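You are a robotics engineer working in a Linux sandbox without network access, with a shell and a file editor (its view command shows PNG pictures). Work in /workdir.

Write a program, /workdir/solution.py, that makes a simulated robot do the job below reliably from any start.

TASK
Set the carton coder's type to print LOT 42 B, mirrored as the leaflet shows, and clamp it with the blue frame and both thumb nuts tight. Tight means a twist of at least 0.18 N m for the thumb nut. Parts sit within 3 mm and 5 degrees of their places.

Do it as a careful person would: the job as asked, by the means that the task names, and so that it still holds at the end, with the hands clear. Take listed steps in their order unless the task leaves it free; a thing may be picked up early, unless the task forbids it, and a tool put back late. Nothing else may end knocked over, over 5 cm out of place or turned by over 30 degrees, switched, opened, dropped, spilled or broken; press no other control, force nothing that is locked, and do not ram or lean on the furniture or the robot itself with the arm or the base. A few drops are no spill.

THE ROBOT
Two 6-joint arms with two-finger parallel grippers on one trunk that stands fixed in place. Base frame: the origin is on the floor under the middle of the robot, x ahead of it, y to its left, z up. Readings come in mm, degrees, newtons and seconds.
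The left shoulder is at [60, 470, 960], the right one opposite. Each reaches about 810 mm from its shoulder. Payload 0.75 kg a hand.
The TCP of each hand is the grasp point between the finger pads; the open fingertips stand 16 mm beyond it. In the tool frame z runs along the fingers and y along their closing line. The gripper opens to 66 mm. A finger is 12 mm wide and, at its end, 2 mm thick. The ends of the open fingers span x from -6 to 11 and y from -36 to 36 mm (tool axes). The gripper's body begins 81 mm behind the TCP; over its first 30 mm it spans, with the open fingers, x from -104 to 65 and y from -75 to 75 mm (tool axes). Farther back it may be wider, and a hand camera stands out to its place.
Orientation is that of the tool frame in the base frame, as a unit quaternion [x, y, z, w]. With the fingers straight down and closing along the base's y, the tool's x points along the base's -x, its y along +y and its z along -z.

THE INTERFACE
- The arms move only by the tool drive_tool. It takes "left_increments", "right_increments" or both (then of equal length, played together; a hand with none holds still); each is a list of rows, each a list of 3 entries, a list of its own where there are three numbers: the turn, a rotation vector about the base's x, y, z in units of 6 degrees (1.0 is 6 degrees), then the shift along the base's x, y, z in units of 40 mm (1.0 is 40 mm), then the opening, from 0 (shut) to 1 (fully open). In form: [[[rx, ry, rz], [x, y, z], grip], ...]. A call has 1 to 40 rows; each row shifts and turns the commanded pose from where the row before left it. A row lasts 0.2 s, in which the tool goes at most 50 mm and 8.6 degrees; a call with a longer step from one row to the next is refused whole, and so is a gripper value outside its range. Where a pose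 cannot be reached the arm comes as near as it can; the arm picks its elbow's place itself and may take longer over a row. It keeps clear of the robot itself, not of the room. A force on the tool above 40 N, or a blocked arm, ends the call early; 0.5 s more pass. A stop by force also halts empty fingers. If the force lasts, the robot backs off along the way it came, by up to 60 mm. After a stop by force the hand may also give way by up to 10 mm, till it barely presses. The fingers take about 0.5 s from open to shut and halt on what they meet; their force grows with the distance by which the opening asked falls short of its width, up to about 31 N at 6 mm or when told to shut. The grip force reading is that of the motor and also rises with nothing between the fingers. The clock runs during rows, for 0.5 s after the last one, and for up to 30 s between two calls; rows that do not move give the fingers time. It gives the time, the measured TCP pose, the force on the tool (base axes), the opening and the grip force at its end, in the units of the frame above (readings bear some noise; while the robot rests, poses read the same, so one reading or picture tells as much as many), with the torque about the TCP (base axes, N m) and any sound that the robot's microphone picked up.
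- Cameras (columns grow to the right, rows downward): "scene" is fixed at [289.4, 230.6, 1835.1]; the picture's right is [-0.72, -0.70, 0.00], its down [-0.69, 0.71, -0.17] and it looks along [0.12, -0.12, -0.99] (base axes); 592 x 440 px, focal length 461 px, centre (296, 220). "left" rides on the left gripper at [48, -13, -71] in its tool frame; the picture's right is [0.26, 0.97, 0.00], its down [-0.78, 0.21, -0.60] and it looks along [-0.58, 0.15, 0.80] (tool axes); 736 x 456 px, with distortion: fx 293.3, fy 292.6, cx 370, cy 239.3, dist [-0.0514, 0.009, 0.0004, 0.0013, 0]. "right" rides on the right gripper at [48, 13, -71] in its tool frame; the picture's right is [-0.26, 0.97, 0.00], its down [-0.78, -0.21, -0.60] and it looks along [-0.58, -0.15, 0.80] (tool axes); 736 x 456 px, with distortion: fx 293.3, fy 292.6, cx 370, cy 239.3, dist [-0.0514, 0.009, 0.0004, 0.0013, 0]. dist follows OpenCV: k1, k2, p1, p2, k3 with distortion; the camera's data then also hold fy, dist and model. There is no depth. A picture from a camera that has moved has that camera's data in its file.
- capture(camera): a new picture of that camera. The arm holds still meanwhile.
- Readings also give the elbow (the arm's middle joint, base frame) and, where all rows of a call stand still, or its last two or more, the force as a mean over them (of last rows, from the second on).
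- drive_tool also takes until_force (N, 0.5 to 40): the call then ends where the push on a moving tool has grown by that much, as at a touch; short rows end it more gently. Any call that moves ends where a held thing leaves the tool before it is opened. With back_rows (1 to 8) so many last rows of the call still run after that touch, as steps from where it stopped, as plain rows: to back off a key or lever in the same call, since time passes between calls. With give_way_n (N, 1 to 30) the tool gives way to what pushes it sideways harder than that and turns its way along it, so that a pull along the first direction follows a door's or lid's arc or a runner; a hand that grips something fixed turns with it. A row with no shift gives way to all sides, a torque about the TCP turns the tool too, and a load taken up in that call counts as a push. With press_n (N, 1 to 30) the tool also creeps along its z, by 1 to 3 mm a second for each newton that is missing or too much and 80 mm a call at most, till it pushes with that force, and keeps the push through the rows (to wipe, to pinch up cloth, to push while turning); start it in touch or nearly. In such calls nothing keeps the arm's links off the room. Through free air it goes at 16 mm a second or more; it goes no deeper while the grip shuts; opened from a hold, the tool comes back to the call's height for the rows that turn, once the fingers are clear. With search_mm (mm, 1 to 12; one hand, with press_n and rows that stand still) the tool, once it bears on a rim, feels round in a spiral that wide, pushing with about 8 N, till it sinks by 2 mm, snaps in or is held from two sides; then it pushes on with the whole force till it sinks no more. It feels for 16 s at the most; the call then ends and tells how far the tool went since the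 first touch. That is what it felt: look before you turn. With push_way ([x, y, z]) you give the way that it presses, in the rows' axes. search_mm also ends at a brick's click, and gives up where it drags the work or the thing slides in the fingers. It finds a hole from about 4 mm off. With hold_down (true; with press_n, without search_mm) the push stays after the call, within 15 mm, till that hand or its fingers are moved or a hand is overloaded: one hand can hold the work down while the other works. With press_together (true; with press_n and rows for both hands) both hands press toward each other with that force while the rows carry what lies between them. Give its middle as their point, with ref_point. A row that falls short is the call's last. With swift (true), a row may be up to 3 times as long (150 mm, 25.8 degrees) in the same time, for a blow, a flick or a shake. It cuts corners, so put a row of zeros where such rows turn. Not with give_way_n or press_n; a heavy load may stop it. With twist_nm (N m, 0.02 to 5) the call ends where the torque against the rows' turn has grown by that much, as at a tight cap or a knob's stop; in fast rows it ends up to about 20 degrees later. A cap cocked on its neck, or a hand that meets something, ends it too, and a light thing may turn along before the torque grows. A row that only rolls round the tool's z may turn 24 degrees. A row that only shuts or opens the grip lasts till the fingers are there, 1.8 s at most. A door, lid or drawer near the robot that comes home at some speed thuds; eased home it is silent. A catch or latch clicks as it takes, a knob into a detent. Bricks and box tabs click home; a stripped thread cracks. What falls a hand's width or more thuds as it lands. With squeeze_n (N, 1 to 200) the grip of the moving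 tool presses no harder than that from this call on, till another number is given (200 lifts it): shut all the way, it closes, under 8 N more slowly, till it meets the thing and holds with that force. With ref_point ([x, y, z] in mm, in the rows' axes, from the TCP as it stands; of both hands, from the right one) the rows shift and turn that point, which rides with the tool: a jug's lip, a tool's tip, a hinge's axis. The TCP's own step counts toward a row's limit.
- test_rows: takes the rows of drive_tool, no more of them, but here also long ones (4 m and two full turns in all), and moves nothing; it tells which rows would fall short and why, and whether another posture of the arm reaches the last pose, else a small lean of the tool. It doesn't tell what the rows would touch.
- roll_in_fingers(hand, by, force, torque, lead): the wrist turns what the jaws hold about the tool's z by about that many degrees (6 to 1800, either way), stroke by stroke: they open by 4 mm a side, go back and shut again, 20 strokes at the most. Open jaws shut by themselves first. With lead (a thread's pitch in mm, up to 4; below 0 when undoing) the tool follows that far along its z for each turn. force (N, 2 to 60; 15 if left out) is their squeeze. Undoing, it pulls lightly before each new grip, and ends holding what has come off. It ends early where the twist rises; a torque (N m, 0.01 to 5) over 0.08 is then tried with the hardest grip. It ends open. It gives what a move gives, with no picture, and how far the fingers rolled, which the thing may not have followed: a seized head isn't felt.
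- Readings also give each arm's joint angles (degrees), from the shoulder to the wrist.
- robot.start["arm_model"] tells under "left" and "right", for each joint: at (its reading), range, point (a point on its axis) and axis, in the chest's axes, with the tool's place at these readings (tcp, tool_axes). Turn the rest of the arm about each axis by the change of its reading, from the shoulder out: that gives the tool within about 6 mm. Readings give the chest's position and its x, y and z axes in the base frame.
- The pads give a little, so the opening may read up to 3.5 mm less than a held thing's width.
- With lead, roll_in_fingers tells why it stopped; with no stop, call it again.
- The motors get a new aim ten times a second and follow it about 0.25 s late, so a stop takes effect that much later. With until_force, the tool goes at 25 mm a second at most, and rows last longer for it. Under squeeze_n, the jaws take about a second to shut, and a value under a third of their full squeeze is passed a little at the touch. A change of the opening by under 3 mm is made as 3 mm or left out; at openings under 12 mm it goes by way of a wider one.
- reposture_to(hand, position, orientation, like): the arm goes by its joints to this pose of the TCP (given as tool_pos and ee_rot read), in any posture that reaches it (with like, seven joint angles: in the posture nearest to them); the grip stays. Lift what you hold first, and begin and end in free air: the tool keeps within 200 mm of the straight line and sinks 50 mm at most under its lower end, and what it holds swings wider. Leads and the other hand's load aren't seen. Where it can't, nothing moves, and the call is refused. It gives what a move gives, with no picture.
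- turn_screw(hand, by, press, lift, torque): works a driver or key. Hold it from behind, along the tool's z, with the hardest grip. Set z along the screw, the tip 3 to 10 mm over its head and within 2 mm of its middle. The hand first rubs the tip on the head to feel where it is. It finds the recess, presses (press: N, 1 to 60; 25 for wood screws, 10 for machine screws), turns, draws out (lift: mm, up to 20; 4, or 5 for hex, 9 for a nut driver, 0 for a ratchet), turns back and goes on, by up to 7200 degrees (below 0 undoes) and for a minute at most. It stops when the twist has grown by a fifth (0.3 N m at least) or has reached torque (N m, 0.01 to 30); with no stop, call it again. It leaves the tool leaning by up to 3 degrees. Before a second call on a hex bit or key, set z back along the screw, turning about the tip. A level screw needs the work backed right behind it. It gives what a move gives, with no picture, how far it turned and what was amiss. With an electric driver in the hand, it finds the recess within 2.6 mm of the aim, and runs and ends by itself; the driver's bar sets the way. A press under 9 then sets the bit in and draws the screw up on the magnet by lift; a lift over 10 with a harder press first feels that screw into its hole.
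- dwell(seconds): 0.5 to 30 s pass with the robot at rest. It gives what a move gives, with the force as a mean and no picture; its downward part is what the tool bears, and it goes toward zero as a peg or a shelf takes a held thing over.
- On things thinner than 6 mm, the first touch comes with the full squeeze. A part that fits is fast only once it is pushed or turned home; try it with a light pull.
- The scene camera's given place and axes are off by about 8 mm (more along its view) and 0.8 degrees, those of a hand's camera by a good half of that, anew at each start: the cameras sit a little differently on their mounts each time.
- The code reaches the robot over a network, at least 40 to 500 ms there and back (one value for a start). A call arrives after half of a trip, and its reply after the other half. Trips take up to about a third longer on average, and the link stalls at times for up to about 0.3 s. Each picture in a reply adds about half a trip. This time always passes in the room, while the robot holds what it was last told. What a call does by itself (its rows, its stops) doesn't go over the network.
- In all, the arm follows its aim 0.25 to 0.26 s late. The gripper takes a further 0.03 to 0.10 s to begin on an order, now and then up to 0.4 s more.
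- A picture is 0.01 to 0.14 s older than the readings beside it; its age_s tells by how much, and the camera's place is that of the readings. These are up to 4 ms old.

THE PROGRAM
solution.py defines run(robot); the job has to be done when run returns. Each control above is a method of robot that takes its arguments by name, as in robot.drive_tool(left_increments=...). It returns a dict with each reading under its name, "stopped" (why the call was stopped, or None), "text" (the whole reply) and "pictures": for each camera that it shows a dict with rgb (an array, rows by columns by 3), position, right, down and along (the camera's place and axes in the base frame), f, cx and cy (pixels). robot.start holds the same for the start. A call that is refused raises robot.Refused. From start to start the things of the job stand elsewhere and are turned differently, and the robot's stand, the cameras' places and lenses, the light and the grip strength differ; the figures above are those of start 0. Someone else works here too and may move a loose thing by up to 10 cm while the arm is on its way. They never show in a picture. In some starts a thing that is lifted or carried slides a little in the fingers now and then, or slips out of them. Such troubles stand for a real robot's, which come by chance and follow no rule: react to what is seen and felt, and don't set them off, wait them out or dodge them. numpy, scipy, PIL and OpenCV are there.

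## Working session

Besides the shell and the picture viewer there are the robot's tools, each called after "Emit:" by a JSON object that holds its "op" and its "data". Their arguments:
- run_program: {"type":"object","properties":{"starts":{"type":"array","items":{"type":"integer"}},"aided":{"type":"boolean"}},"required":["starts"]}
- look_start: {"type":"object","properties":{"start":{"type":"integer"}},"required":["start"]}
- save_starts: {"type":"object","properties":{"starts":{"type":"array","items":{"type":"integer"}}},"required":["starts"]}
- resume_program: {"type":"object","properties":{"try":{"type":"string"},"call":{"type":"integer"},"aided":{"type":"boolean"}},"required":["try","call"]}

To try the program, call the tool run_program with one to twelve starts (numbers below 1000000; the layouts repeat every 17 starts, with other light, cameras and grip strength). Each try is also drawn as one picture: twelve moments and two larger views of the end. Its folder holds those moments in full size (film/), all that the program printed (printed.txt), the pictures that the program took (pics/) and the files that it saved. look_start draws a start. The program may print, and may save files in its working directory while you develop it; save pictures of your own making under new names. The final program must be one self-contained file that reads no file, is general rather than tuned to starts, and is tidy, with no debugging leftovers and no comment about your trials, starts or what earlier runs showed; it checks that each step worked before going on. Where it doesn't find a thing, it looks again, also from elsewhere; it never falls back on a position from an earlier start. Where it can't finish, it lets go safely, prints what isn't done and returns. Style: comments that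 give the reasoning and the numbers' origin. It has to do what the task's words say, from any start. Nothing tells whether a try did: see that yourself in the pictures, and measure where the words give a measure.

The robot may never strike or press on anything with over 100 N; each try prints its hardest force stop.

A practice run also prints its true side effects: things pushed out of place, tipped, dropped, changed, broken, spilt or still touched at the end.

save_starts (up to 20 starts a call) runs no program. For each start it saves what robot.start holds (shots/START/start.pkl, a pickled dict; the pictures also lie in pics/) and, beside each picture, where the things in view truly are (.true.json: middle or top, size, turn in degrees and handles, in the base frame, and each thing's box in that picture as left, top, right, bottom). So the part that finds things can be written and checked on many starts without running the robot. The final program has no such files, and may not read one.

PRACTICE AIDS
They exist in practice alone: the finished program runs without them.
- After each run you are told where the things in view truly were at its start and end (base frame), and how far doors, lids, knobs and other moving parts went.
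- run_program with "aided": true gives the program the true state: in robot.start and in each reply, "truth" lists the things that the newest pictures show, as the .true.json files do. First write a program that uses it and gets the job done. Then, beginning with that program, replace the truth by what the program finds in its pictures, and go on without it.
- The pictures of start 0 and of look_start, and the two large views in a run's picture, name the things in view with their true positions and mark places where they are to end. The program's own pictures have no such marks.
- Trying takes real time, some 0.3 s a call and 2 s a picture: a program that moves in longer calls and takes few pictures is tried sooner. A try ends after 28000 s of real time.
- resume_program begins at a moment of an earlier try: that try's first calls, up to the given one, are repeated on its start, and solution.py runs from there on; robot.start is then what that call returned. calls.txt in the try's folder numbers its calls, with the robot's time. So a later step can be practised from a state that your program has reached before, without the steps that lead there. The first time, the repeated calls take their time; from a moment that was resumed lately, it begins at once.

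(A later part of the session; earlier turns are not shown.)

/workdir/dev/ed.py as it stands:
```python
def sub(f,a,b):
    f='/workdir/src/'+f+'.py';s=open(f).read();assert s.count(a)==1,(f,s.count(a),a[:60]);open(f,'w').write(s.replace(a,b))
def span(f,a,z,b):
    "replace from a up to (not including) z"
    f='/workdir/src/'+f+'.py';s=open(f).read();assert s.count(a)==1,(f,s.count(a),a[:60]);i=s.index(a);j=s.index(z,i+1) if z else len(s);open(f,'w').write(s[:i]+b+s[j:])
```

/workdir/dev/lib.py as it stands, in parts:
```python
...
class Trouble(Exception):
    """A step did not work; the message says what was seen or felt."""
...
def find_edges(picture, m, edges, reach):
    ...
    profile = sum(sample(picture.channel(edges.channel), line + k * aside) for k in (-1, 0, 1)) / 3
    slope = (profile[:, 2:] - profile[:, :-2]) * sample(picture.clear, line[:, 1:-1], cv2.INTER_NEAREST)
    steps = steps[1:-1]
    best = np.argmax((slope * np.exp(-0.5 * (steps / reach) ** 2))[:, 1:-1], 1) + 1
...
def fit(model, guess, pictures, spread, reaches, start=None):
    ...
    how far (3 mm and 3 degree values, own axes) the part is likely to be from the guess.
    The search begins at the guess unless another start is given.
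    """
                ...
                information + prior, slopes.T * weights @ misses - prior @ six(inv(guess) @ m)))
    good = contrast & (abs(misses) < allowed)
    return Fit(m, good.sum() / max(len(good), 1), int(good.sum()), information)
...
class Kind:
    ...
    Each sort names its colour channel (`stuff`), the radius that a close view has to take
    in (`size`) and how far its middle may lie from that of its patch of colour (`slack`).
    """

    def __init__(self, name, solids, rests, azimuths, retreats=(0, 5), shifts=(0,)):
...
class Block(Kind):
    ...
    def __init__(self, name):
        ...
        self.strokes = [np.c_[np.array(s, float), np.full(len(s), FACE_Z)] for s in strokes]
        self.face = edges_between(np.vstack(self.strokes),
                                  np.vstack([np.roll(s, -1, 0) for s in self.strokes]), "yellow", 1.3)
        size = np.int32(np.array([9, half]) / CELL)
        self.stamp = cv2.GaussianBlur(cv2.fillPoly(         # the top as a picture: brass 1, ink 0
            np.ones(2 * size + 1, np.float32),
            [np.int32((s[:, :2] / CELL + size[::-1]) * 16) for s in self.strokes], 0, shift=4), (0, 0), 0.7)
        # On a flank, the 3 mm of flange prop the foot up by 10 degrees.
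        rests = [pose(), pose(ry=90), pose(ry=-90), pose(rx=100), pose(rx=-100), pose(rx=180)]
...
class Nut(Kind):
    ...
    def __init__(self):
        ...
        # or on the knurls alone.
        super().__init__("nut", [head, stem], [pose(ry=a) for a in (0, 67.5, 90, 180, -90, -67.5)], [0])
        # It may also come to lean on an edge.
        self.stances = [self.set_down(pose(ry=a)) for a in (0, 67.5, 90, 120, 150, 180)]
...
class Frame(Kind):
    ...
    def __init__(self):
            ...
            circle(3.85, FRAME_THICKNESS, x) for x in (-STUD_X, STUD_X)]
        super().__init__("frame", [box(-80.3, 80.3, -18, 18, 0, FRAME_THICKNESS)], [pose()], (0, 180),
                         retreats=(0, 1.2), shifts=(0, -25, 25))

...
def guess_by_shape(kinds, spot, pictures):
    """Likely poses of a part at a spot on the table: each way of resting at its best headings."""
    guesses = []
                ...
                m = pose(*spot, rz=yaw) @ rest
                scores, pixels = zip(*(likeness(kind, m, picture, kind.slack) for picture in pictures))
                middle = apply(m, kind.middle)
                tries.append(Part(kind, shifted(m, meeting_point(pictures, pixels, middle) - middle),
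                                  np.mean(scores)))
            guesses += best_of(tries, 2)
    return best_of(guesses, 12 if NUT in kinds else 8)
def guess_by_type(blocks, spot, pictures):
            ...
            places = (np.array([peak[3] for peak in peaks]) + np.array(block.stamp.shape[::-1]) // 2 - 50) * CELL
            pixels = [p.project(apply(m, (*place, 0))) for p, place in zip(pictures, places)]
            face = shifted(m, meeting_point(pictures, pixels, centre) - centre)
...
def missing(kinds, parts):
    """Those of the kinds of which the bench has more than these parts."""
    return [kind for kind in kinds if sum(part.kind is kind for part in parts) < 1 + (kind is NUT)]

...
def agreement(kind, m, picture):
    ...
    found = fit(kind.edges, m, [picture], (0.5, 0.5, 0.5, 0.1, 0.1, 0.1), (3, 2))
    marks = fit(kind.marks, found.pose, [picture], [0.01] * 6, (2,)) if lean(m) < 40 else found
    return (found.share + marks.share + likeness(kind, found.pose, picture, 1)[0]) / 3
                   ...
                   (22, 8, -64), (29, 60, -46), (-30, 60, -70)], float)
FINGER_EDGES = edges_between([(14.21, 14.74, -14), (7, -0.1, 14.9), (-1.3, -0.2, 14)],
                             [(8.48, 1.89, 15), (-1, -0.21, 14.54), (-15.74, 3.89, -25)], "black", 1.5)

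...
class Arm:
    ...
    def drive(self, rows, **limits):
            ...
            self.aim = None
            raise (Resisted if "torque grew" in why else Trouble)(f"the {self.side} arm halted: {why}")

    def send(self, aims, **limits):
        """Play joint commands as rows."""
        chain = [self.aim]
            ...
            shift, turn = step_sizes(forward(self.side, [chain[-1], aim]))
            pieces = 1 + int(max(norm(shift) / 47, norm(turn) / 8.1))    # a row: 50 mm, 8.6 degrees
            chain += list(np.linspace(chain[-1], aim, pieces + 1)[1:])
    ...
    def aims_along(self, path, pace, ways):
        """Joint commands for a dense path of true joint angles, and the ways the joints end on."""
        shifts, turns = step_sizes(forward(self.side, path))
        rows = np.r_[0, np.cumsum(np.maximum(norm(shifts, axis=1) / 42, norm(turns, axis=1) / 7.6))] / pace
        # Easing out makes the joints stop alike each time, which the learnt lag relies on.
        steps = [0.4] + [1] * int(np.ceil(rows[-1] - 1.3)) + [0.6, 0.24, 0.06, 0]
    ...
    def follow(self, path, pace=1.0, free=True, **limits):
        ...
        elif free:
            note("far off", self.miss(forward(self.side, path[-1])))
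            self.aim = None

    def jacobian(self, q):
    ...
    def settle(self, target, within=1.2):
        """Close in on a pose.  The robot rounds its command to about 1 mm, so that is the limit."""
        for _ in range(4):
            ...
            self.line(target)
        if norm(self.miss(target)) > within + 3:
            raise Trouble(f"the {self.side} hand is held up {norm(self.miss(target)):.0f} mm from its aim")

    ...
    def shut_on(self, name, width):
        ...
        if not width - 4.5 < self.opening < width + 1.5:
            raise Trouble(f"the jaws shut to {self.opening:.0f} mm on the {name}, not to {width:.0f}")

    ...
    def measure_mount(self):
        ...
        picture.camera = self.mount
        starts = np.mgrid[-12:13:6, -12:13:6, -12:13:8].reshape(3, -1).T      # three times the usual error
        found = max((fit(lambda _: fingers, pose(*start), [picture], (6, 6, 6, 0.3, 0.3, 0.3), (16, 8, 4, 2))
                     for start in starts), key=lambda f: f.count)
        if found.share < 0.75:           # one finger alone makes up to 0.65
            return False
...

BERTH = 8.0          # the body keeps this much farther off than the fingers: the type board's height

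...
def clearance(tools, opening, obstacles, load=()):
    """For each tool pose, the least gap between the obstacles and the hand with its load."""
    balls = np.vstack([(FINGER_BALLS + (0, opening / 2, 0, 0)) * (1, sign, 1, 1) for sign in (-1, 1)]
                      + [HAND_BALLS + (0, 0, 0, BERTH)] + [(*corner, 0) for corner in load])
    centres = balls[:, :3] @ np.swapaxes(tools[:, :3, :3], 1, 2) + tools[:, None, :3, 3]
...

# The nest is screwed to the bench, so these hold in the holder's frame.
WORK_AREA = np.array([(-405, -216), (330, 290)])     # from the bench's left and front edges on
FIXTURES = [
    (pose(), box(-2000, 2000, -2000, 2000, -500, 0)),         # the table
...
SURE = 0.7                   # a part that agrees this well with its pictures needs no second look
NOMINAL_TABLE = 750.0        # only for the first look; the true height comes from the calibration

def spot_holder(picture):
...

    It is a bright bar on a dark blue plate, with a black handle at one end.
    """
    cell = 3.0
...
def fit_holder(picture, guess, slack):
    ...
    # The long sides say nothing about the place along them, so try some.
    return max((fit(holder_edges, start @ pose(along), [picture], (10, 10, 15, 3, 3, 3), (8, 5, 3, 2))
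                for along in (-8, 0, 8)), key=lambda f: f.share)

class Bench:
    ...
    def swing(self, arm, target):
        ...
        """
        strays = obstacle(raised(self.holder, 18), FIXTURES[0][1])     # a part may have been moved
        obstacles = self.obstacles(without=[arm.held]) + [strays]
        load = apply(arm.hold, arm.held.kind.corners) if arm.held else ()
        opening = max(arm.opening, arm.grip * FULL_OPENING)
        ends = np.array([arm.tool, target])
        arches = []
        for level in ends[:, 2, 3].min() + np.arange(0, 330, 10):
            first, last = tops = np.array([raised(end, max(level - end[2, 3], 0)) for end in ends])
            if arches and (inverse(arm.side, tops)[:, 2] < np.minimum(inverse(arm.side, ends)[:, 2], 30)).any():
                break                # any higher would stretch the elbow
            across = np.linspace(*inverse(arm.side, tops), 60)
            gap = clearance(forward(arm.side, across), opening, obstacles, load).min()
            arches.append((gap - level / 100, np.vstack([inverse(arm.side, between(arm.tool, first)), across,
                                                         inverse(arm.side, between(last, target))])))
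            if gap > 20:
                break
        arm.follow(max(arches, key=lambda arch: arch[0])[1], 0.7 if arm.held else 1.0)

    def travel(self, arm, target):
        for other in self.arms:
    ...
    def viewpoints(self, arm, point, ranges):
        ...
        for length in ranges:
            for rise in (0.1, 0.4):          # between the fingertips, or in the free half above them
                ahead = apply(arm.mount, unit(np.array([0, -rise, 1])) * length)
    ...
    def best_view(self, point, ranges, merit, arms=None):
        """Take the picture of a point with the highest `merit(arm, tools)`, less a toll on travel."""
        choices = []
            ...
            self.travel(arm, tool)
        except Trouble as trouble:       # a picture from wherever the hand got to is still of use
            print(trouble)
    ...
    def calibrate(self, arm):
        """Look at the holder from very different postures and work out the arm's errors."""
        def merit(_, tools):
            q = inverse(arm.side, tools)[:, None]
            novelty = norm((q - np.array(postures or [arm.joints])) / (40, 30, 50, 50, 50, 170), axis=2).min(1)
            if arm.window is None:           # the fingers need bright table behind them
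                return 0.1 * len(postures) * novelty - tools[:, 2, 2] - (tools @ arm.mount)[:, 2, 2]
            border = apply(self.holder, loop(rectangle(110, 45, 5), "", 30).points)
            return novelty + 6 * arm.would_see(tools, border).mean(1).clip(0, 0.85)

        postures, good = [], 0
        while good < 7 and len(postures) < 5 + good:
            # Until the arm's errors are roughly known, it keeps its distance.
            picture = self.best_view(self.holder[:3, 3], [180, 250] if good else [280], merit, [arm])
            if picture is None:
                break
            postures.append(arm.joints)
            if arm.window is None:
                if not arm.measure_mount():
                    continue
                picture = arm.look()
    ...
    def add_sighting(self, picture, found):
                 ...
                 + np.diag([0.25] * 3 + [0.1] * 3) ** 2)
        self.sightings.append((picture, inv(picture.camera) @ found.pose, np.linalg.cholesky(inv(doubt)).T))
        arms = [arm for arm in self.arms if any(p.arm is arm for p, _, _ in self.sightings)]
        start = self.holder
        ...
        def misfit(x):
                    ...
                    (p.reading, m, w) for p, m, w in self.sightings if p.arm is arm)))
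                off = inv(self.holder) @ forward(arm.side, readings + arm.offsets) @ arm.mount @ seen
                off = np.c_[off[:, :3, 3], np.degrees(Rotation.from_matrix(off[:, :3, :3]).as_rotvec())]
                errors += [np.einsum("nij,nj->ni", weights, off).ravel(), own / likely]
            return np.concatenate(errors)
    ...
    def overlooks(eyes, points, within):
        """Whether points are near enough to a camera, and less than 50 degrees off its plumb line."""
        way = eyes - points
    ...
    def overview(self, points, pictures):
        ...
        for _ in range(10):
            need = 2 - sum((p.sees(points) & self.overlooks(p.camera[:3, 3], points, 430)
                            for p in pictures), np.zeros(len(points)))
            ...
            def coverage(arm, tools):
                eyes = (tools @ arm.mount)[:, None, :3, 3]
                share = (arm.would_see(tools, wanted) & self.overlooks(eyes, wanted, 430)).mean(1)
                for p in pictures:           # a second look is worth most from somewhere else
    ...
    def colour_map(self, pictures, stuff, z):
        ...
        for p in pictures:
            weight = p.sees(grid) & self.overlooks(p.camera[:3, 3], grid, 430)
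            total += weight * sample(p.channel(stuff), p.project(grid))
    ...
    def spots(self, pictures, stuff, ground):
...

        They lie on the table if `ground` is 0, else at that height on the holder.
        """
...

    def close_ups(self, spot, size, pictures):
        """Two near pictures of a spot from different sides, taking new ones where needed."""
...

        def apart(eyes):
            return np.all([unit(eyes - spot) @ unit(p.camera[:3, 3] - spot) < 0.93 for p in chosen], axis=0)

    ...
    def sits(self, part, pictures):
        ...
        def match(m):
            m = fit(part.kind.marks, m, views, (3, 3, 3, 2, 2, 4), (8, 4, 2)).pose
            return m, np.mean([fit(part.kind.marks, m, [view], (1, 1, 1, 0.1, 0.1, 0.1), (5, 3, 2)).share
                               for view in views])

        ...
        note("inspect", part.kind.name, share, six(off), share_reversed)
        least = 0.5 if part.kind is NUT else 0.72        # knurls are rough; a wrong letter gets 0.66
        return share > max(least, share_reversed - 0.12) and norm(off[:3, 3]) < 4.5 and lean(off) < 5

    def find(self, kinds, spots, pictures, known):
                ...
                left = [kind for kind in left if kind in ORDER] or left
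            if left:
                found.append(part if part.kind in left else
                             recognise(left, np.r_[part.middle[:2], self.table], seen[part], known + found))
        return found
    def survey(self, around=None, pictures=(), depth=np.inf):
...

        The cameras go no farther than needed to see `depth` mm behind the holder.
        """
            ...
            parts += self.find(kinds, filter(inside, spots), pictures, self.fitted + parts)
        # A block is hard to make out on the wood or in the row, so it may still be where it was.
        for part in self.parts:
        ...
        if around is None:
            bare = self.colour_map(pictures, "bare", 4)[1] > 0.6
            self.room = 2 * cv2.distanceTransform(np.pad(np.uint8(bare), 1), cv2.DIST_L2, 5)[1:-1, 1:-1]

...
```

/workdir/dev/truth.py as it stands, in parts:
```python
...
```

```bash
cd /workdir && python3 tmp/var.py
```

```text
78 none
210 none
248 none
0 [523,-39,-91][0,x10] [472,-88,-91][34,x3]
1 [502,-118,-90][1,x13]
2 [484,-78,-82][2,x12] [526,-21,-82][257,x1]
3 [482,-179,-98][3,x13]
4 [529,-143,-82][4,x1] [522,-93,-82][21,x12]
5 [515,3,-86][5,x1] [511,53,-86][22,x12]
6 [461,-68,-101][6,x10] [519,-28,-101][23,x1] [528,-40,-56][40,x1]
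7 [531,-65,-88][7,x12] [487,-217,-88][160,x1]
8 [465,-59,-85][8,x10] [533,-253,-85][25,x2]
9 [463,-90,-96][9,x10] [453,-189,-96][247,x1] [508,-144,-96][281,x1]
10 [591,-69,-57][10,x6] [642,-627,-102][27,x1] [451,-75,-102][44,x4] [510,-37,-102][95,x1] [660,-84,-57][112,x1]
11 [508,58,-86][11,x10] [471,-145,-86][215,x1]
12 [545,3,-84][12,x6] [501,-52,-84][29,x6]
13 [552,-27,-88][13,x1] [506,-129,-88][30,x12]
14 [472,5,-94][14,x10] [519,-48,-94][116,x2]
15 [473,-67,-96][15,x10] [423,-62,-96][32,x3]
16 [491,-16,-81][16,x13]
```

```bash
cd /workdir && python3 - <<'E'
import sys;sys.path.insert(0,'dev')
from truth import *
for s in 78,210,248,112,6,40:
    print(s,[(t['name'][:12],[round(x) for x in t['centre'][:2]],round(t['yaw'])) for t in things(s) if t['name'] in('type board','frame rest','leaflet','marker pen','word lot type block')])
E
timeout 500 python3 dev/feas.py 257 247 281 215 | cut -c1-200
```

```text
78 [('word lot typ', [561, -126], 162), ('type board', [455, 16], -58)]
210 [('word lot typ', [471, -585], -169), ('type board', [561, -418], -101)]
248 [('word lot typ', [542, -586], 117), ('type board', [567, -411], -103), ('frame rest', [515, -737], -74)]
112 [('word lot typ', [561, -125], 162), ('type board', [455, 16], -58), ('marker pen', [622, 187], 41)]
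6 [('word lot typ', [271, -37], -169), ('type board', [361, 130], -101), ('frame rest', [358, -155], -81), ('marker pen', [622, 153], -3), ('leaflet', [448, -389], -146)]
40 [('word lot typ', [372, -153], -124), ('frame rest', [517, -174], -36), ('type board', [318, 29], -56), ('marker pen', [486, 230], 42), ('leaflet', [746, -277], -101)]
257: l22< l22 l-22 l-15l15 l-45 r22 [r22/60] l-7 [l15/120] 
247: l-15r7 r0 r0 l7r-7 r0 r22 [r0/180] r0 [r0/180] 
281: l7r30 r15r7 r15 l7r30 r7 r37 [r0/180] r22 [r22/60] 
215: l-7r-15 r15 l0r-15 l37 r0 l0r-15 [r0/180] l22 [r15/90] 
```

```bash
cd /workdir && python3 build.py final && python3 -c "import ast;ast.parse(open('solution.py').read())" && awk 'length>100' solution.py | wc -l;  awk 'length>110' solution.py | wc -l; grep -n '.\{111,\}' src/*.py | grep -v 'note(' | cut -c1-190; python3 - <<'E'
import re,collections
s=open('/workdir/solution.py').read()
import ast
t=ast.parse(s);c=collections.Counter()
for n in ast.walk(t):
    if isinstance(n,ast.Name) and isinstance(n.ctx,ast.Load): c[n.id]+=1
    if isinstance(n,ast.Attribute) and isinstance(n.ctx,ast.Load): c[n.attr]+=1
for n in ast.walk(t):
    nm=n.name if isinstance(n,(ast.FunctionDef,ast.ClassDef)) else n.id if isinstance(n,ast.Name) and isinstance(n.ctx,ast.Store) else n.attr if isinstance(n,ast.Attribute) and isinstance(n.ctx,ast.Store) else None
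    if nm and not c[nm] and nm not in('_','__init__'): print('unused',nm,n.lineno)
    if isinstance(n,ast.FunctionDef):
        used={m.id for m in ast.walk(n) if isinstance(m,ast.Name) and isinstance(m.ctx,ast.Load)}
        for a in [a.arg for a in n.args.args]+[m.id for m in ast.walk(n) if isinstance(m,ast.Name) and isinstance(m.ctx,ast.Store)]:
            if a not in used and a not in('self','_'): print('unused local',n.name,a)
E
```

```text
88
21
src/b_vision.py:210:            weights = contrast / (1 + (misses / np.maximum(reach / 4, allowed / 2)) ** 2)   # strays count little
src/c_parts.py:320:            turned = [cv2.warpAffine(flat, cv2.getRotationMatrix2D((50, 50), yaw, 1), flat.shape) for flat in flats]
src/c_parts.py:322:                peaks = [cv2.minMaxLoc(cv2.matchTemplate(flat, block.stamp, cv2.TM_CCOEFF_NORMED)) for flat in turned]
src/c_parts.py:327:            places = (np.array([peak[3] for peak in peaks]) + np.array(block.stamp.shape[::-1]) // 2 - 50) * CELL
src/e_bench.py:122:            if arches and (inverse(arm.side, tops)[:, 2] < np.minimum(inverse(arm.side, ends)[:, 2], 30)).any():
src/e_bench.py:222:            novelty = norm((q - np.array(postures or [arm.joints])) / (40, 30, 50, 50, 50, 170), axis=2).min(1)
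src/e_bench.py:363:            if len(chosen) < 2 and self.overlooks(eye, spot, within) and apart(eye) and p.sees(around).mean() > 0.85:
src/e_bench.py:445:        open_ = (distance(points + (0, 0, 40), self.obstacles()) > 0) & (apply(inv(self.holder), points)[:, 1] < depth)
src/f_hand.py:41:                cost += 1.5 * ((norm(apart[:, :2, 3], axis=1) < 20) & (norm(apart[:, :3, :3], axis=(1, 2)) < 0.5))
src/f_hand.py:53:        rim = np.vstack([part.kind.corners * (k, 1, 1) for k in np.linspace(1, 0, 5 if part.kind is FRAME else 1)])
src/f_hand.py:103:        return self.workers[a], g, places[place] @ part.kind.grips[nearby[leaning[place, a, :, g].argmin(), g]]
src/f_hand.py:129:        tools = np.array([grip_at((*part.middle[:2], lowest(part.kind, part.pose) + 5 + abs(tilt) / 7), azimuth, tilt)
src/f_hand.py:142:                 + norm(spots - part.middle, axis=1) / 200 - clearance(ends, FULL_OPENING, others[1:]).clip(None, 20) / 4)
src/f_hand.py:173:        found = max((fit(part.edges, m, [picture], (2, 2, 1, 1, 1, 3), (8, 4, 2)) for m in (guess, part.pose)),
src/f_hand.py:215:                            (10, 5, 3, 2), pads @ pose(slide)) for slide in (0, -4, 4)), key=lambda f: f.share)
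src/g_job.py:188:            if other is not part and (abs(apply(inv(self.holder), other.middle)[:2]) < (STUD_X - 15, 20)).all():
src/g_job.py:211:        entries = np.array([pose(min(stop, touch) - 4, 0, FLOOR, rx=roll) for stop, roll in zip(stops, rolls)])
src/g_job.py:213:        tolls = (np.stack([strain(arm, self.holder @ ends[:, None] @ part.kind.grips) for arm in self.workers], 1)
src/g_job.py:230:            arm.line(holder @ pose(stop + beyond, 0, level + lift, rx=rolls[choice]) @ inv(arm.hold), 0.1, free=False)
src/g_job.py:244:        places = np.array([pose(0, 0, FLOOR + FOOT, rz=yaw) @ pose(rx=roll) for yaw in (0, 180) for roll in ROLLS])
src/g_job.py:291:                     if part not in self.tight and not (self.sits(part, pictures) or self.sits(part, []))), None)
unused run 2078
unused local oddity ground
unused local gaps eye
unused local marks eye
unused local gaps eye
```

```bash
cd /workdir && cp -r src tmp/src_038 && cat > tmp/e6.py <<'E'
import sys;sys.path.insert(0,'dev')
from ed import *
# ---- vision
sub('b_vision','''    slope = (profile[:, 2:] - profile[:, :-2]) * sample(picture.clear, line[:, 1:-1], cv2.INTER_NEAREST)
''','''    visible = sample(picture.clear, line[:, 1:-1], cv2.INTER_NEAREST)
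    slope = (profile[:, 2:] - profile[:, :-2]) * visible
''')
span('b_vision','''    The search begins at the guess unless''','''    good = contrast &''','''    The search begins at the guess unless another start is given, and takes one round for
    each of the `reaches` (pixels).  Each round is four Gauss-Newton steps.
    """
    m = guess if start is None else start
    prior = np.diag(1 / np.square(np.asarray(spread, float)))
    for reach in reaches:
        marks = [(picture, edges.rough, *find_edges(picture, m, edges, reach))
                 for picture in pictures for edges in model(apply(inv(m), picture.camera[:3, 3]))]
        for _ in range(4):
            rows = []
            for picture, rough, points, found, normals, seen in marks:
                pixels = picture.project(apply(m, points + 0.1 * np.eye(4, 3)[:, None]))
                pull = ((pixels[:3] - pixels[3]) * normals).sum(2).T / 0.1       # pixels a mm
                rows.append((((found - pixels[3]) * normals).sum(1), seen,
                             np.c_[pull, np.radians(np.cross(points, pull))],
                             np.maximum(1, rough * norm(pull, axis=1))))
            misses, contrast, slopes, allowed = map(np.concatenate, zip(*rows))
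            stray = misses / np.maximum(reach / 4, allowed / 2)      # another edge counts little
            weights = contrast / (1 + stray ** 2)
            information = slopes.T * weights @ slopes
            m = m @ pose(*np.linalg.solve(
                information + prior, slopes.T * weights @ misses - prior @ six(inv(guess) @ m)))
''')
# ---- parts
sub('c_parts','''        self.face = edges_between(np.vstack(self.strokes),
                                  np.vstack([np.roll(s, -1, 0) for s in self.strokes]), "yellow", 1.3)
        size = np.int32(np.array([9, half]) / CELL)
        self.stamp = cv2.GaussianBlur(cv2.fillPoly(         # the top as a picture: brass 1, ink 0
            np.ones(2 * size + 1, np.float32),
            [np.int32((s[:, :2] / CELL + size[::-1]) * 16) for s in self.strokes], 0, shift=4), (0, 0), 0.7)
''','''        ends = [np.roll(s, -1, 0) for s in self.strokes]
        self.face = edges_between(np.vstack(self.strokes), np.vstack(ends), "yellow", 1.3)
        # The top as a picture: brass 1, ink 0.
        size = np.int32(np.array([9, half]) / CELL)
        ink = [np.int32((s[:, :2] / CELL + size[::-1]) * 16) for s in self.strokes]
        top = cv2.fillPoly(np.ones(2 * size + 1, np.float32), ink, 0, shift=4)
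        self.stamp = cv2.GaussianBlur(top, (0, 0), 0.7)
''')
sub('c_parts','''        super().__init__("nut", [head, stem], [pose(ry=a) for a in (0, 67.5, 90, 180, -90, -67.5)], [0])
''','''        rests = [pose(ry=a) for a in (0, 67.5, 90, 180, -90, -67.5)]
        super().__init__("nut", [head, stem], rests, [0])
''')
sub('c_parts','''        super().__init__("frame", [box(-80.3, 80.3, -18, 18, 0, FRAME_THICKNESS)], [pose()], (0, 180),
                         retreats=(0, 1.2), shifts=(0, -25, 25))''','''        super().__init__("frame", [box(-80.3, 80.3, -18, 18, 0, FRAME_THICKNESS)], [pose()],
                         (0, 180), retreats=(0, 1.2), shifts=(0, -25, 25))''')
sub('c_parts','''    in (`size`) and how far its middle may lie from that of its patch of colour (`slack`).
''','''    in (`size`) and how far its middle may lie from that of its patch of colour (`slack`).
    Its grips are tool poses in its own frame, in families that each run through TILTS.
''')
sub('c_parts','''    """Likely poses of a part at a spot on the table: each way of resting at its best headings."""''','''    """Likely poses of a part at a spot: each way of resting, at its two best headings."""''')
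sub('c_parts','''                scores, pixels = zip(*(likeness(kind, m, picture, kind.slack) for picture in pictures))
                middle = apply(m, kind.middle)
                tries.append(Part(kind, shifted(m, meeting_point(pictures, pixels, middle) - middle),
                                  np.mean(scores)))
''','''                scores, pixels = zip(*(likeness(kind, m, p, kind.slack) for p in pictures))
                middle = apply(m, kind.middle)
                m = shifted(m, meeting_point(pictures, pixels, middle) - middle)
                tries.append(Part(kind, m, np.mean(scores)))
''')
span('c_parts','''            turned = [cv2.warpAffine''','''            pixels = [p.project(apply(m, (*place''','''            turn = cv2.getRotationMatrix2D((50, 50), yaw, 1)
            turned = [cv2.warpAffine(flat, turn, flat.shape) for flat in flats]
            for block in blocks:
                peaks = [cv2.minMaxLoc(cv2.matchTemplate(flat, block.stamp, cv2.TM_CCOEFF_NORMED))
                         for flat in turned]
                _, scores, _, corners = zip(*peaks)
                tries[block].append((np.mean(scores), plane @ pose(rz=yaw), np.array(corners)))
    guesses = []
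    for block in blocks:
        for score, m, corners in sorted(tries[block], key=lambda t: -t[0])[:2]:
            places = (corners + np.array(block.stamp.shape[::-1]) // 2 - 50) * CELL
''')
sub('c_parts','''    return [kind for kind in kinds if sum(part.kind is kind for part in parts) < 1 + (kind is NUT)]''','''    known = [part.kind for part in parts]
    return [kind for kind in kinds if known.count(kind) < (2 if kind is NUT else 1)]''')
sub('c_parts','[0.01] * 6, (2,)) if lean(m) < 40 else found','[0.01] * 6, (2,)) if upright(m) else found')
# ---- arm
sub('d_arm','''FINGER_EDGES = edges_between([(14.21, 14.74, -14), (7, -0.1, 14.9), (-1.3, -0.2, 14)],
                             [(8.48, 1.89, 15), (-1, -0.21, 14.54), (-15.74, 3.89, -25)], "black", 1.5)''','''# The outline of its tip as the hand's camera sees it.
FINGER_EDGES = edges_between([(14.21, 14.74, -14), (7, -0.1, 14.9), (-1.3, -0.2, 14)],
                             [(8.48, 1.89, 15), (-1, -0.21, 14.54), (-15.74, 3.89, -25)],
                             "black", 1.5)''')
sub('d_arm','''            raise (Resisted if "torque grew" in why else Trouble)(f"the {self.side} arm halted: {why}")''','''            sort = Resisted if "torque grew" in why else Trouble
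            raise sort(f"the {self.side} arm halted: {why}")''')
sub('d_arm','''        """Play joint commands as rows."""''','''        """Play joint commands as rows, each a little under the limit of 50 mm and 8.6 degrees."""''')
sub('d_arm','''norm(turn) / 8.1))    # a row: 50 mm, 8.6 degrees''','''norm(turn) / 8.1))''')
sub('d_arm','''        """Joint commands for a dense path of true joint angles, and the ways the joints end on."""''','''        """Joint commands for a dense path of true joint angles, and the ways the joints end on.

        A pace of 1 is 85 % of the robot's top speed.
        """''')
sub('d_arm','''        rows = np.r_[0, np.cumsum(np.maximum(norm(shifts, axis=1) / 42, norm(turns, axis=1) / 7.6))] / pace
''','''        lengths = np.maximum(norm(shifts, axis=1) / 42, norm(turns, axis=1) / 7.6)
        rows = np.r_[0, np.cumsum(lengths)] / pace
''')
sub('d_arm','''            note("far off", self.miss(forward(self.side, path[-1])))
            self.aim = None
''','''            note("far off", self.miss(forward(self.side, path[-1])))
            self.aim = None          # more than friction explains: set the command anew
''')
sub('d_arm','''        """Close in on a pose.  The robot rounds its command to about 1 mm, so that is the limit."""''','''        """Close in on a pose, at best to the 1 mm that the robot rounds its command to."""''')
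sub('d_arm','''        if norm(self.miss(target)) > within + 3:
            raise Trouble(f"the {self.side} hand is held up {norm(self.miss(target)):.0f} mm from its aim")''','''        off = norm(self.miss(target))
        if off > within + 3:
            raise Trouble(f"the {self.side} hand is held up {off:.0f} mm from its aim")''')
sub('d_arm','''f"the jaws shut to {self.opening:.0f} mm on the {name}, not to {width:.0f}"''','''f"the jaws shut to {self.opening:.0f} mm, which is not the {name}"''')
span('d_arm','''        starts = np.mgrid[-12''','''        if found.share < 0.75''','''        starts = np.mgrid[-12:13:6, -12:13:6, -12:13:8].reshape(3, -1).T     # 3 times the usual 4 mm
        found = max((fit(lambda _: fingers, pose(*start), [picture], (6, 6, 6, 0.3, 0.3, 0.3),
                         (16, 8, 4, 2)) for start in starts), key=lambda f: f.count)
'''.replace('T     # 3','T    # 3'))
sub('d_arm','''    balls = np.vstack([(FINGER_BALLS + (0, opening / 2, 0, 0)) * (1, sign, 1, 1) for sign in (-1, 1)]
                      + [HAND_BALLS + (0, 0, 0, BERTH)] + [(*corner, 0) for corner in load])''','''    finger = FINGER_BALLS + (0, opening / 2, 0, 0)
    balls = np.vstack([finger, finger * (1, -1, 1, 1), HAND_BALLS + (0, 0, 0, BERTH)]
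                      + [(*corner, 0) for corner in load])''')
sub('d_arm','''BERTH = 8.0          # the body keeps this much farther off than the fingers: the type board's height''','''BERTH = 8.0      # the body keeps this much farther off than the fingers: the type board's height''')
# ---- bench
sub('e_bench','''# The nest is screwed to the bench, so these hold in the holder's frame.
WORK_AREA = np.array([(-405, -216), (330, 290)])     # from the bench's left and front edges on
FIXTURES''','''# The holder's nest is screwed to the bench, so the bench is described in the holder's frame.
WORK_AREA = np.array([(-405, -216), (330, 290)])     # from the bench's left and front edges on
# Boxes that the hands keep out of.
FIXTURES''')
sub('e_bench','''NOMINAL_TABLE = 750.0        # only for the first look; the true height comes from the calibration''','''NOMINAL_TABLE = 750.0        # only for the first look; the calibration gives the true height''')
sub('e_bench','''    It is a bright bar on a dark blue plate, with a black handle at one end.
''','''    It is a bright bar on a dark blue plate, with a black handle at one end.  The score is a
    correlation of brightness and blueness: over 0.4 for the holder, under that for clutter.
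''')
sub('e_bench','''    return max((fit(holder_edges, start @ pose(along), [picture], (10, 10, 15, 3, 3, 3), (8, 5, 3, 2))
                for along in (-8, 0, 8)), key=lambda f: f.share)''','''    return max((fit(holder_edges, start @ pose(along), [picture], (10, 10, 15, 3, 3, 3),
                    (8, 5, 3, 2)) for along in (-8, 0, 8)), key=lambda f: f.share)''')
span('e_bench','''        strays = obstacle(raised''','''        arm.follow(max(arches''','''        strays = obstacle(raised(self.holder, 18), FIXTURES[0][1])   # a part may have been moved
        obstacles = self.obstacles(without=[arm.held]) + [strays]
        load = apply(arm.hold, arm.held.kind.corners) if arm.held else ()
        opening = max(arm.opening, arm.grip * FULL_OPENING)
        ends = np.array([arm.tool, target])
        least_bend = np.minimum(inverse(arm.side, ends)[:, 2], 30)
        arches = []
        for level in ends[:, 2, 3].min() + np.arange(0, 330, 10):
            tops = np.array([raised(end, max(level - end[2, 3], 0)) for end in ends])
            if arches and (inverse(arm.side, tops)[:, 2] < least_bend).any():
                break                # any higher would stretch the elbow
            across = np.linspace(*inverse(arm.side, tops), 60)
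            gap = clearance(forward(arm.side, across), opening, obstacles, load).min()
            up = inverse(arm.side, between(arm.tool, tops[0]))
            down = inverse(arm.side, between(tops[1], target))
            arches.append((gap - level / 100, np.vstack([up, across, down])))
            if gap > 20:             # twice what the arm sags
                break
''')
sub('e_bench','''            for rise in (0.1, 0.4):          # between the fingertips, or in the free half above them''','''            for rise in (0.1, 0.4):      # between the fingertips, or in the free half above them''')
sub('e_bench','''        """Take the picture of a point with the highest `merit(arm, tools)`, less a toll on travel."""''','''        """Take the view of a point with the most `merit(arm, tools)`, less a toll on travel."""''')
sub('e_bench','''        except Trouble as trouble:       # a picture from wherever the hand got to is still of use''','''        except Trouble as trouble:       # a picture from where the hand got to is still of use''')
span('e_bench','''        """Look at the holder from very different postures''','''            if picture is None:
                break
            postures''','''        """Look at the holder from very different postures and work out the arm's errors.

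        Each good view gives six numbers; seven of them pin the 16 unknowns down well.
        """
        def merit(_, tools):
            change = inverse(arm.side, tools)[:, None] - np.array(postures or [arm.joints])
            novelty = norm(change / (40, 30, 50, 50, 50, 170), axis=2).min(1)    # their usual spans
            if arm.window is None:           # the fingers need bright table behind them
                downward = -tools[:, 2, 2] - (tools @ arm.mount)[:, 2, 2]
                return downward + 0.1 * len(postures) * novelty
            border = apply(self.holder, loop(rectangle(110, 45, 5), "", 30).points)
            return novelty + 6 * arm.would_see(tools, border).mean(1).clip(0, 0.85)

        postures, good = [], 0
        while good < 7 and len(postures) < 5 + good:
            # Until the arm's errors are roughly known, it keeps its distance.
            ranges = [180, 250] if good else [280]
            picture = self.best_view(self.holder[:3, 3], ranges, merit, [arm])
''')
sub('e_bench','''        self.sightings.append((picture, inv(picture.camera) @ found.pose, np.linalg.cholesky(inv(doubt)).T))''','''        self.sightings.append((picture, inv(picture.camera) @ found.pose,
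                               np.linalg.cholesky(inv(doubt)).T))''')
sub('e_bench','''                off = inv(self.holder) @ forward(arm.side, readings + arm.offsets) @ arm.mount @ seen
                off = np.c_[off[:, :3, 3], np.degrees(Rotation.from_matrix(off[:, :3, :3]).as_rotvec())]
''','''                cameras = forward(arm.side, readings + arm.offsets) @ arm.mount
                off = inv(self.holder) @ cameras @ seen
                turns = Rotation.from_matrix(off[:, :3, :3]).as_rotvec()
                off = np.c_[off[:, :3, 3], np.degrees(turns)]
''')
sub('e_bench','''        """Whether points are near enough to a camera, and less than 50 degrees off its plumb line."""''','''        """Whether points are near enough to a camera, and within 50 degrees of its plumb line."""''')
sub('e_bench','''self.overlooks(p.camera[:3, 3], points, 430)''','''self.overlooks(p.camera[:3, 3], points, FAR)''')
sub('e_bench','''self.overlooks(eyes, wanted, 430)''','''self.overlooks(eyes, wanted, FAR)''')
sub('e_bench','''self.overlooks(p.camera[:3, 3], grid, 430)''','''self.overlooks(p.camera[:3, 3], grid, FAR)''')
sub('e_bench','''NOMINAL_TABLE = 750.0 ''','''FAR = 430.0                  # from this far, the smallest block is still 8 pixels wide
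NOMINAL_TABLE = 750.0 ''')
span('e_bench','''        They lie on the table if `ground`''','''    def close_ups''','''        They lie on the table if `ground` is 0, else at that height on the holder.  Brass
        mirrors what it stands on, so even a faint spot of it is worth a look.
        """
        height, least = (21, 0.14) if stuff == "brass" else (17, 0.33)
        grid, colour = self.colour_map(pictures, stuff, ground + height)
        blob = cv2.GaussianBlur(colour, (0, 0), 2.5)
        if stuff == "paint":         # the frame's top is 1000 cells; on its rest it lies 12 mm up
            _, labels = cv2.connectedComponents(np.uint8(blob > 0.25))
            amounts = np.bincount(labels.ravel(), colour.ravel())
            return [grid[labels == k].mean(0) - (0, 0, height - 12) for k in np.argsort(-amounts)
                    if k and amounts[k] > 300]
        if stuff == "dark":          # only round spots, unlike the bench's edge and the nest
            wide = cv2.GaussianBlur(colour, (0, 0), 4, borderType=cv2.BORDER_REPLICATE)
            xx, yy, xy = (cv2.Sobel(wide, -1, *order) / 4 for order in ((2, 0), (0, 2), (1, 1)))
            blob = 45 * (-(xx + yy) / 2 - np.hypot((xx - yy) / 2, xy))     # 1 for a nut on its own
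        peaks = (blob == cv2.dilate(blob, np.ones((9, 9)))) & (blob > least)
        peaks[[0, -1]] = peaks[:, [0, -1]] = False
        if ground:
            peaks &= (abs(apply(inv(self.holder), grid)[..., :2]) < (95, 33)).all(2)
        elif stuff == "dark":
            peaks &= distance(grid, [obstacle(self.holder @ m, c) for m, c in FIXTURES[2:]]) > 3
        return list(grid[peaks][np.argsort(-blob[peaks])[:11]] - (0, 0, height))

''')
sub('e_bench','''        def apart(eyes):
            return np.all([unit(eyes - spot) @ unit(p.camera[:3, 3] - spot) < 0.93 for p in chosen], axis=0)''','''        def apart(eyes):                 # by 22 degrees, which gives the depth to a millimetre
            return np.all([unit(eyes - spot) @ unit(p.camera[:3, 3] - spot) < 0.93
                           for p in chosen], axis=0)''')
sub('e_bench','''            if len(chosen) < 2 and self.overlooks(eye, spot, within) and apart(eye) and p.sees(around).mean() > 0.85:''','''            if (len(chosen) < 2 and self.overlooks(eye, spot, within) and apart(eye)
                    and p.sees(around).mean() > 0.85):''')
sub('e_bench','''            return m, np.mean([fit(part.kind.marks, m, [view], (1, 1, 1, 0.1, 0.1, 0.1), (5, 3, 2)).share
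                               for view in views])''','''            fits = [fit(part.kind.marks, m, [view], (1, 1, 1, 0.1, 0.1, 0.1), (5, 3, 2))
                    for view in views]
            return m, np.mean([f.share for f in fits])''')
sub('e_bench','''        least = 0.5 if part.kind is NUT else 0.72        # knurls are rough; a wrong letter gets 0.66
        return share > max(least, share_reversed - 0.12) and norm(off[:3, 3]) < 4.5 and lean(off) < 5''','''        least = 0.5 if part.kind is NUT else 0.72    # knurls are rough; a wrong letter gets 0.66
        return (share > max(least, share_reversed - 0.12)
                and norm(off[:3, 3]) < 4.5 and lean(off) < 5)''')
sub('e_bench','''            if left:
                found.append(part if part.kind in left else
                             recognise(left, np.r_[part.middle[:2], self.table], seen[part], known + found))''','''            if part.kind in left:
                found.append(part)
            elif left:
                spot = np.r_[part.middle[:2], self.table]
                found.append(recognise(left, spot, seen[part], known + found))''')
span('e_bench','''        open_ = (distance(points''','''        # A block is hard to make out''','''        points = points[(distance(points + (0, 0, 40), self.obstacles()) > 0)
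                        & (apply(inv(self.holder), points)[:, 1] < depth)]
        self.overview(points[list(map(inside, points))], pictures)
        parts = [part for part in self.parts if not inside(part.middle)]
        for kinds in [FRAME], list(BLOCKS.values()), [NUT]:
            spots = [spot for ground in (0, THREAD_END)
                     for spot in self.spots(pictures, kinds[0].stuff, ground) if inside(spot)]
            parts += self.find(kinds, spots, pictures, self.fitted + parts)
''')
sub('e_bench','''            bare = self.colour_map(pictures, "bare", 4)[1] > 0.6
            self.room = 2 * cv2.distanceTransform(np.pad(np.uint8(bare), 1), cv2.DIST_L2, 5)[1:-1, 1:-1]''','''            bare = np.uint8(self.colour_map(pictures, "bare", 4)[1] > 0.6)
            self.room = 2 * cv2.distanceTransform(np.pad(bare, 1), cv2.DIST_L2, 5)[1:-1, 1:-1]''')
sub('e_bench','''        The cameras go no farther than needed to see `depth` mm behind the holder.''','''        That takes in a part that someone has moved by 100 mm.  The cameras go no farther
        than needed to see `depth` mm behind the holder.''')
E
python3 tmp/e6.py && grep -n '.\{101,\}' src/[a-e]*.py | grep -v 'note(' | cut -c1-190
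```

```text
src/b_vision.py:76:    "dark": lambda r, g, b: dark_share(r, g, b) * np.clip((0.3 - abs(r - b) / (g + 40)) / 0.1, 0, 1),
src/c_parts.py:43:                 [(3.4, -4.9), (-1.5, -4.9), (-3.2, -3.7), (-3.2, -2.1), (-1.5, -0.9), (3.4, -0.9)]]),
src/c_parts.py:46:    "1": (12.0, [[(-3.4, -7), (3.4, -7), (3.4, -4.9), (0.9, -4.9), (0.9, 4.8), (3.3, 2.4), (3.4, 4.8),
src/c_parts.py:48:    "A": (18.8, [[(-6.4, -7), (-3.6, -7), (-2.3, -3.4), (2.3, -3.4), (3.6, -7), (6.4, -7), (1.7, 7.2),
```

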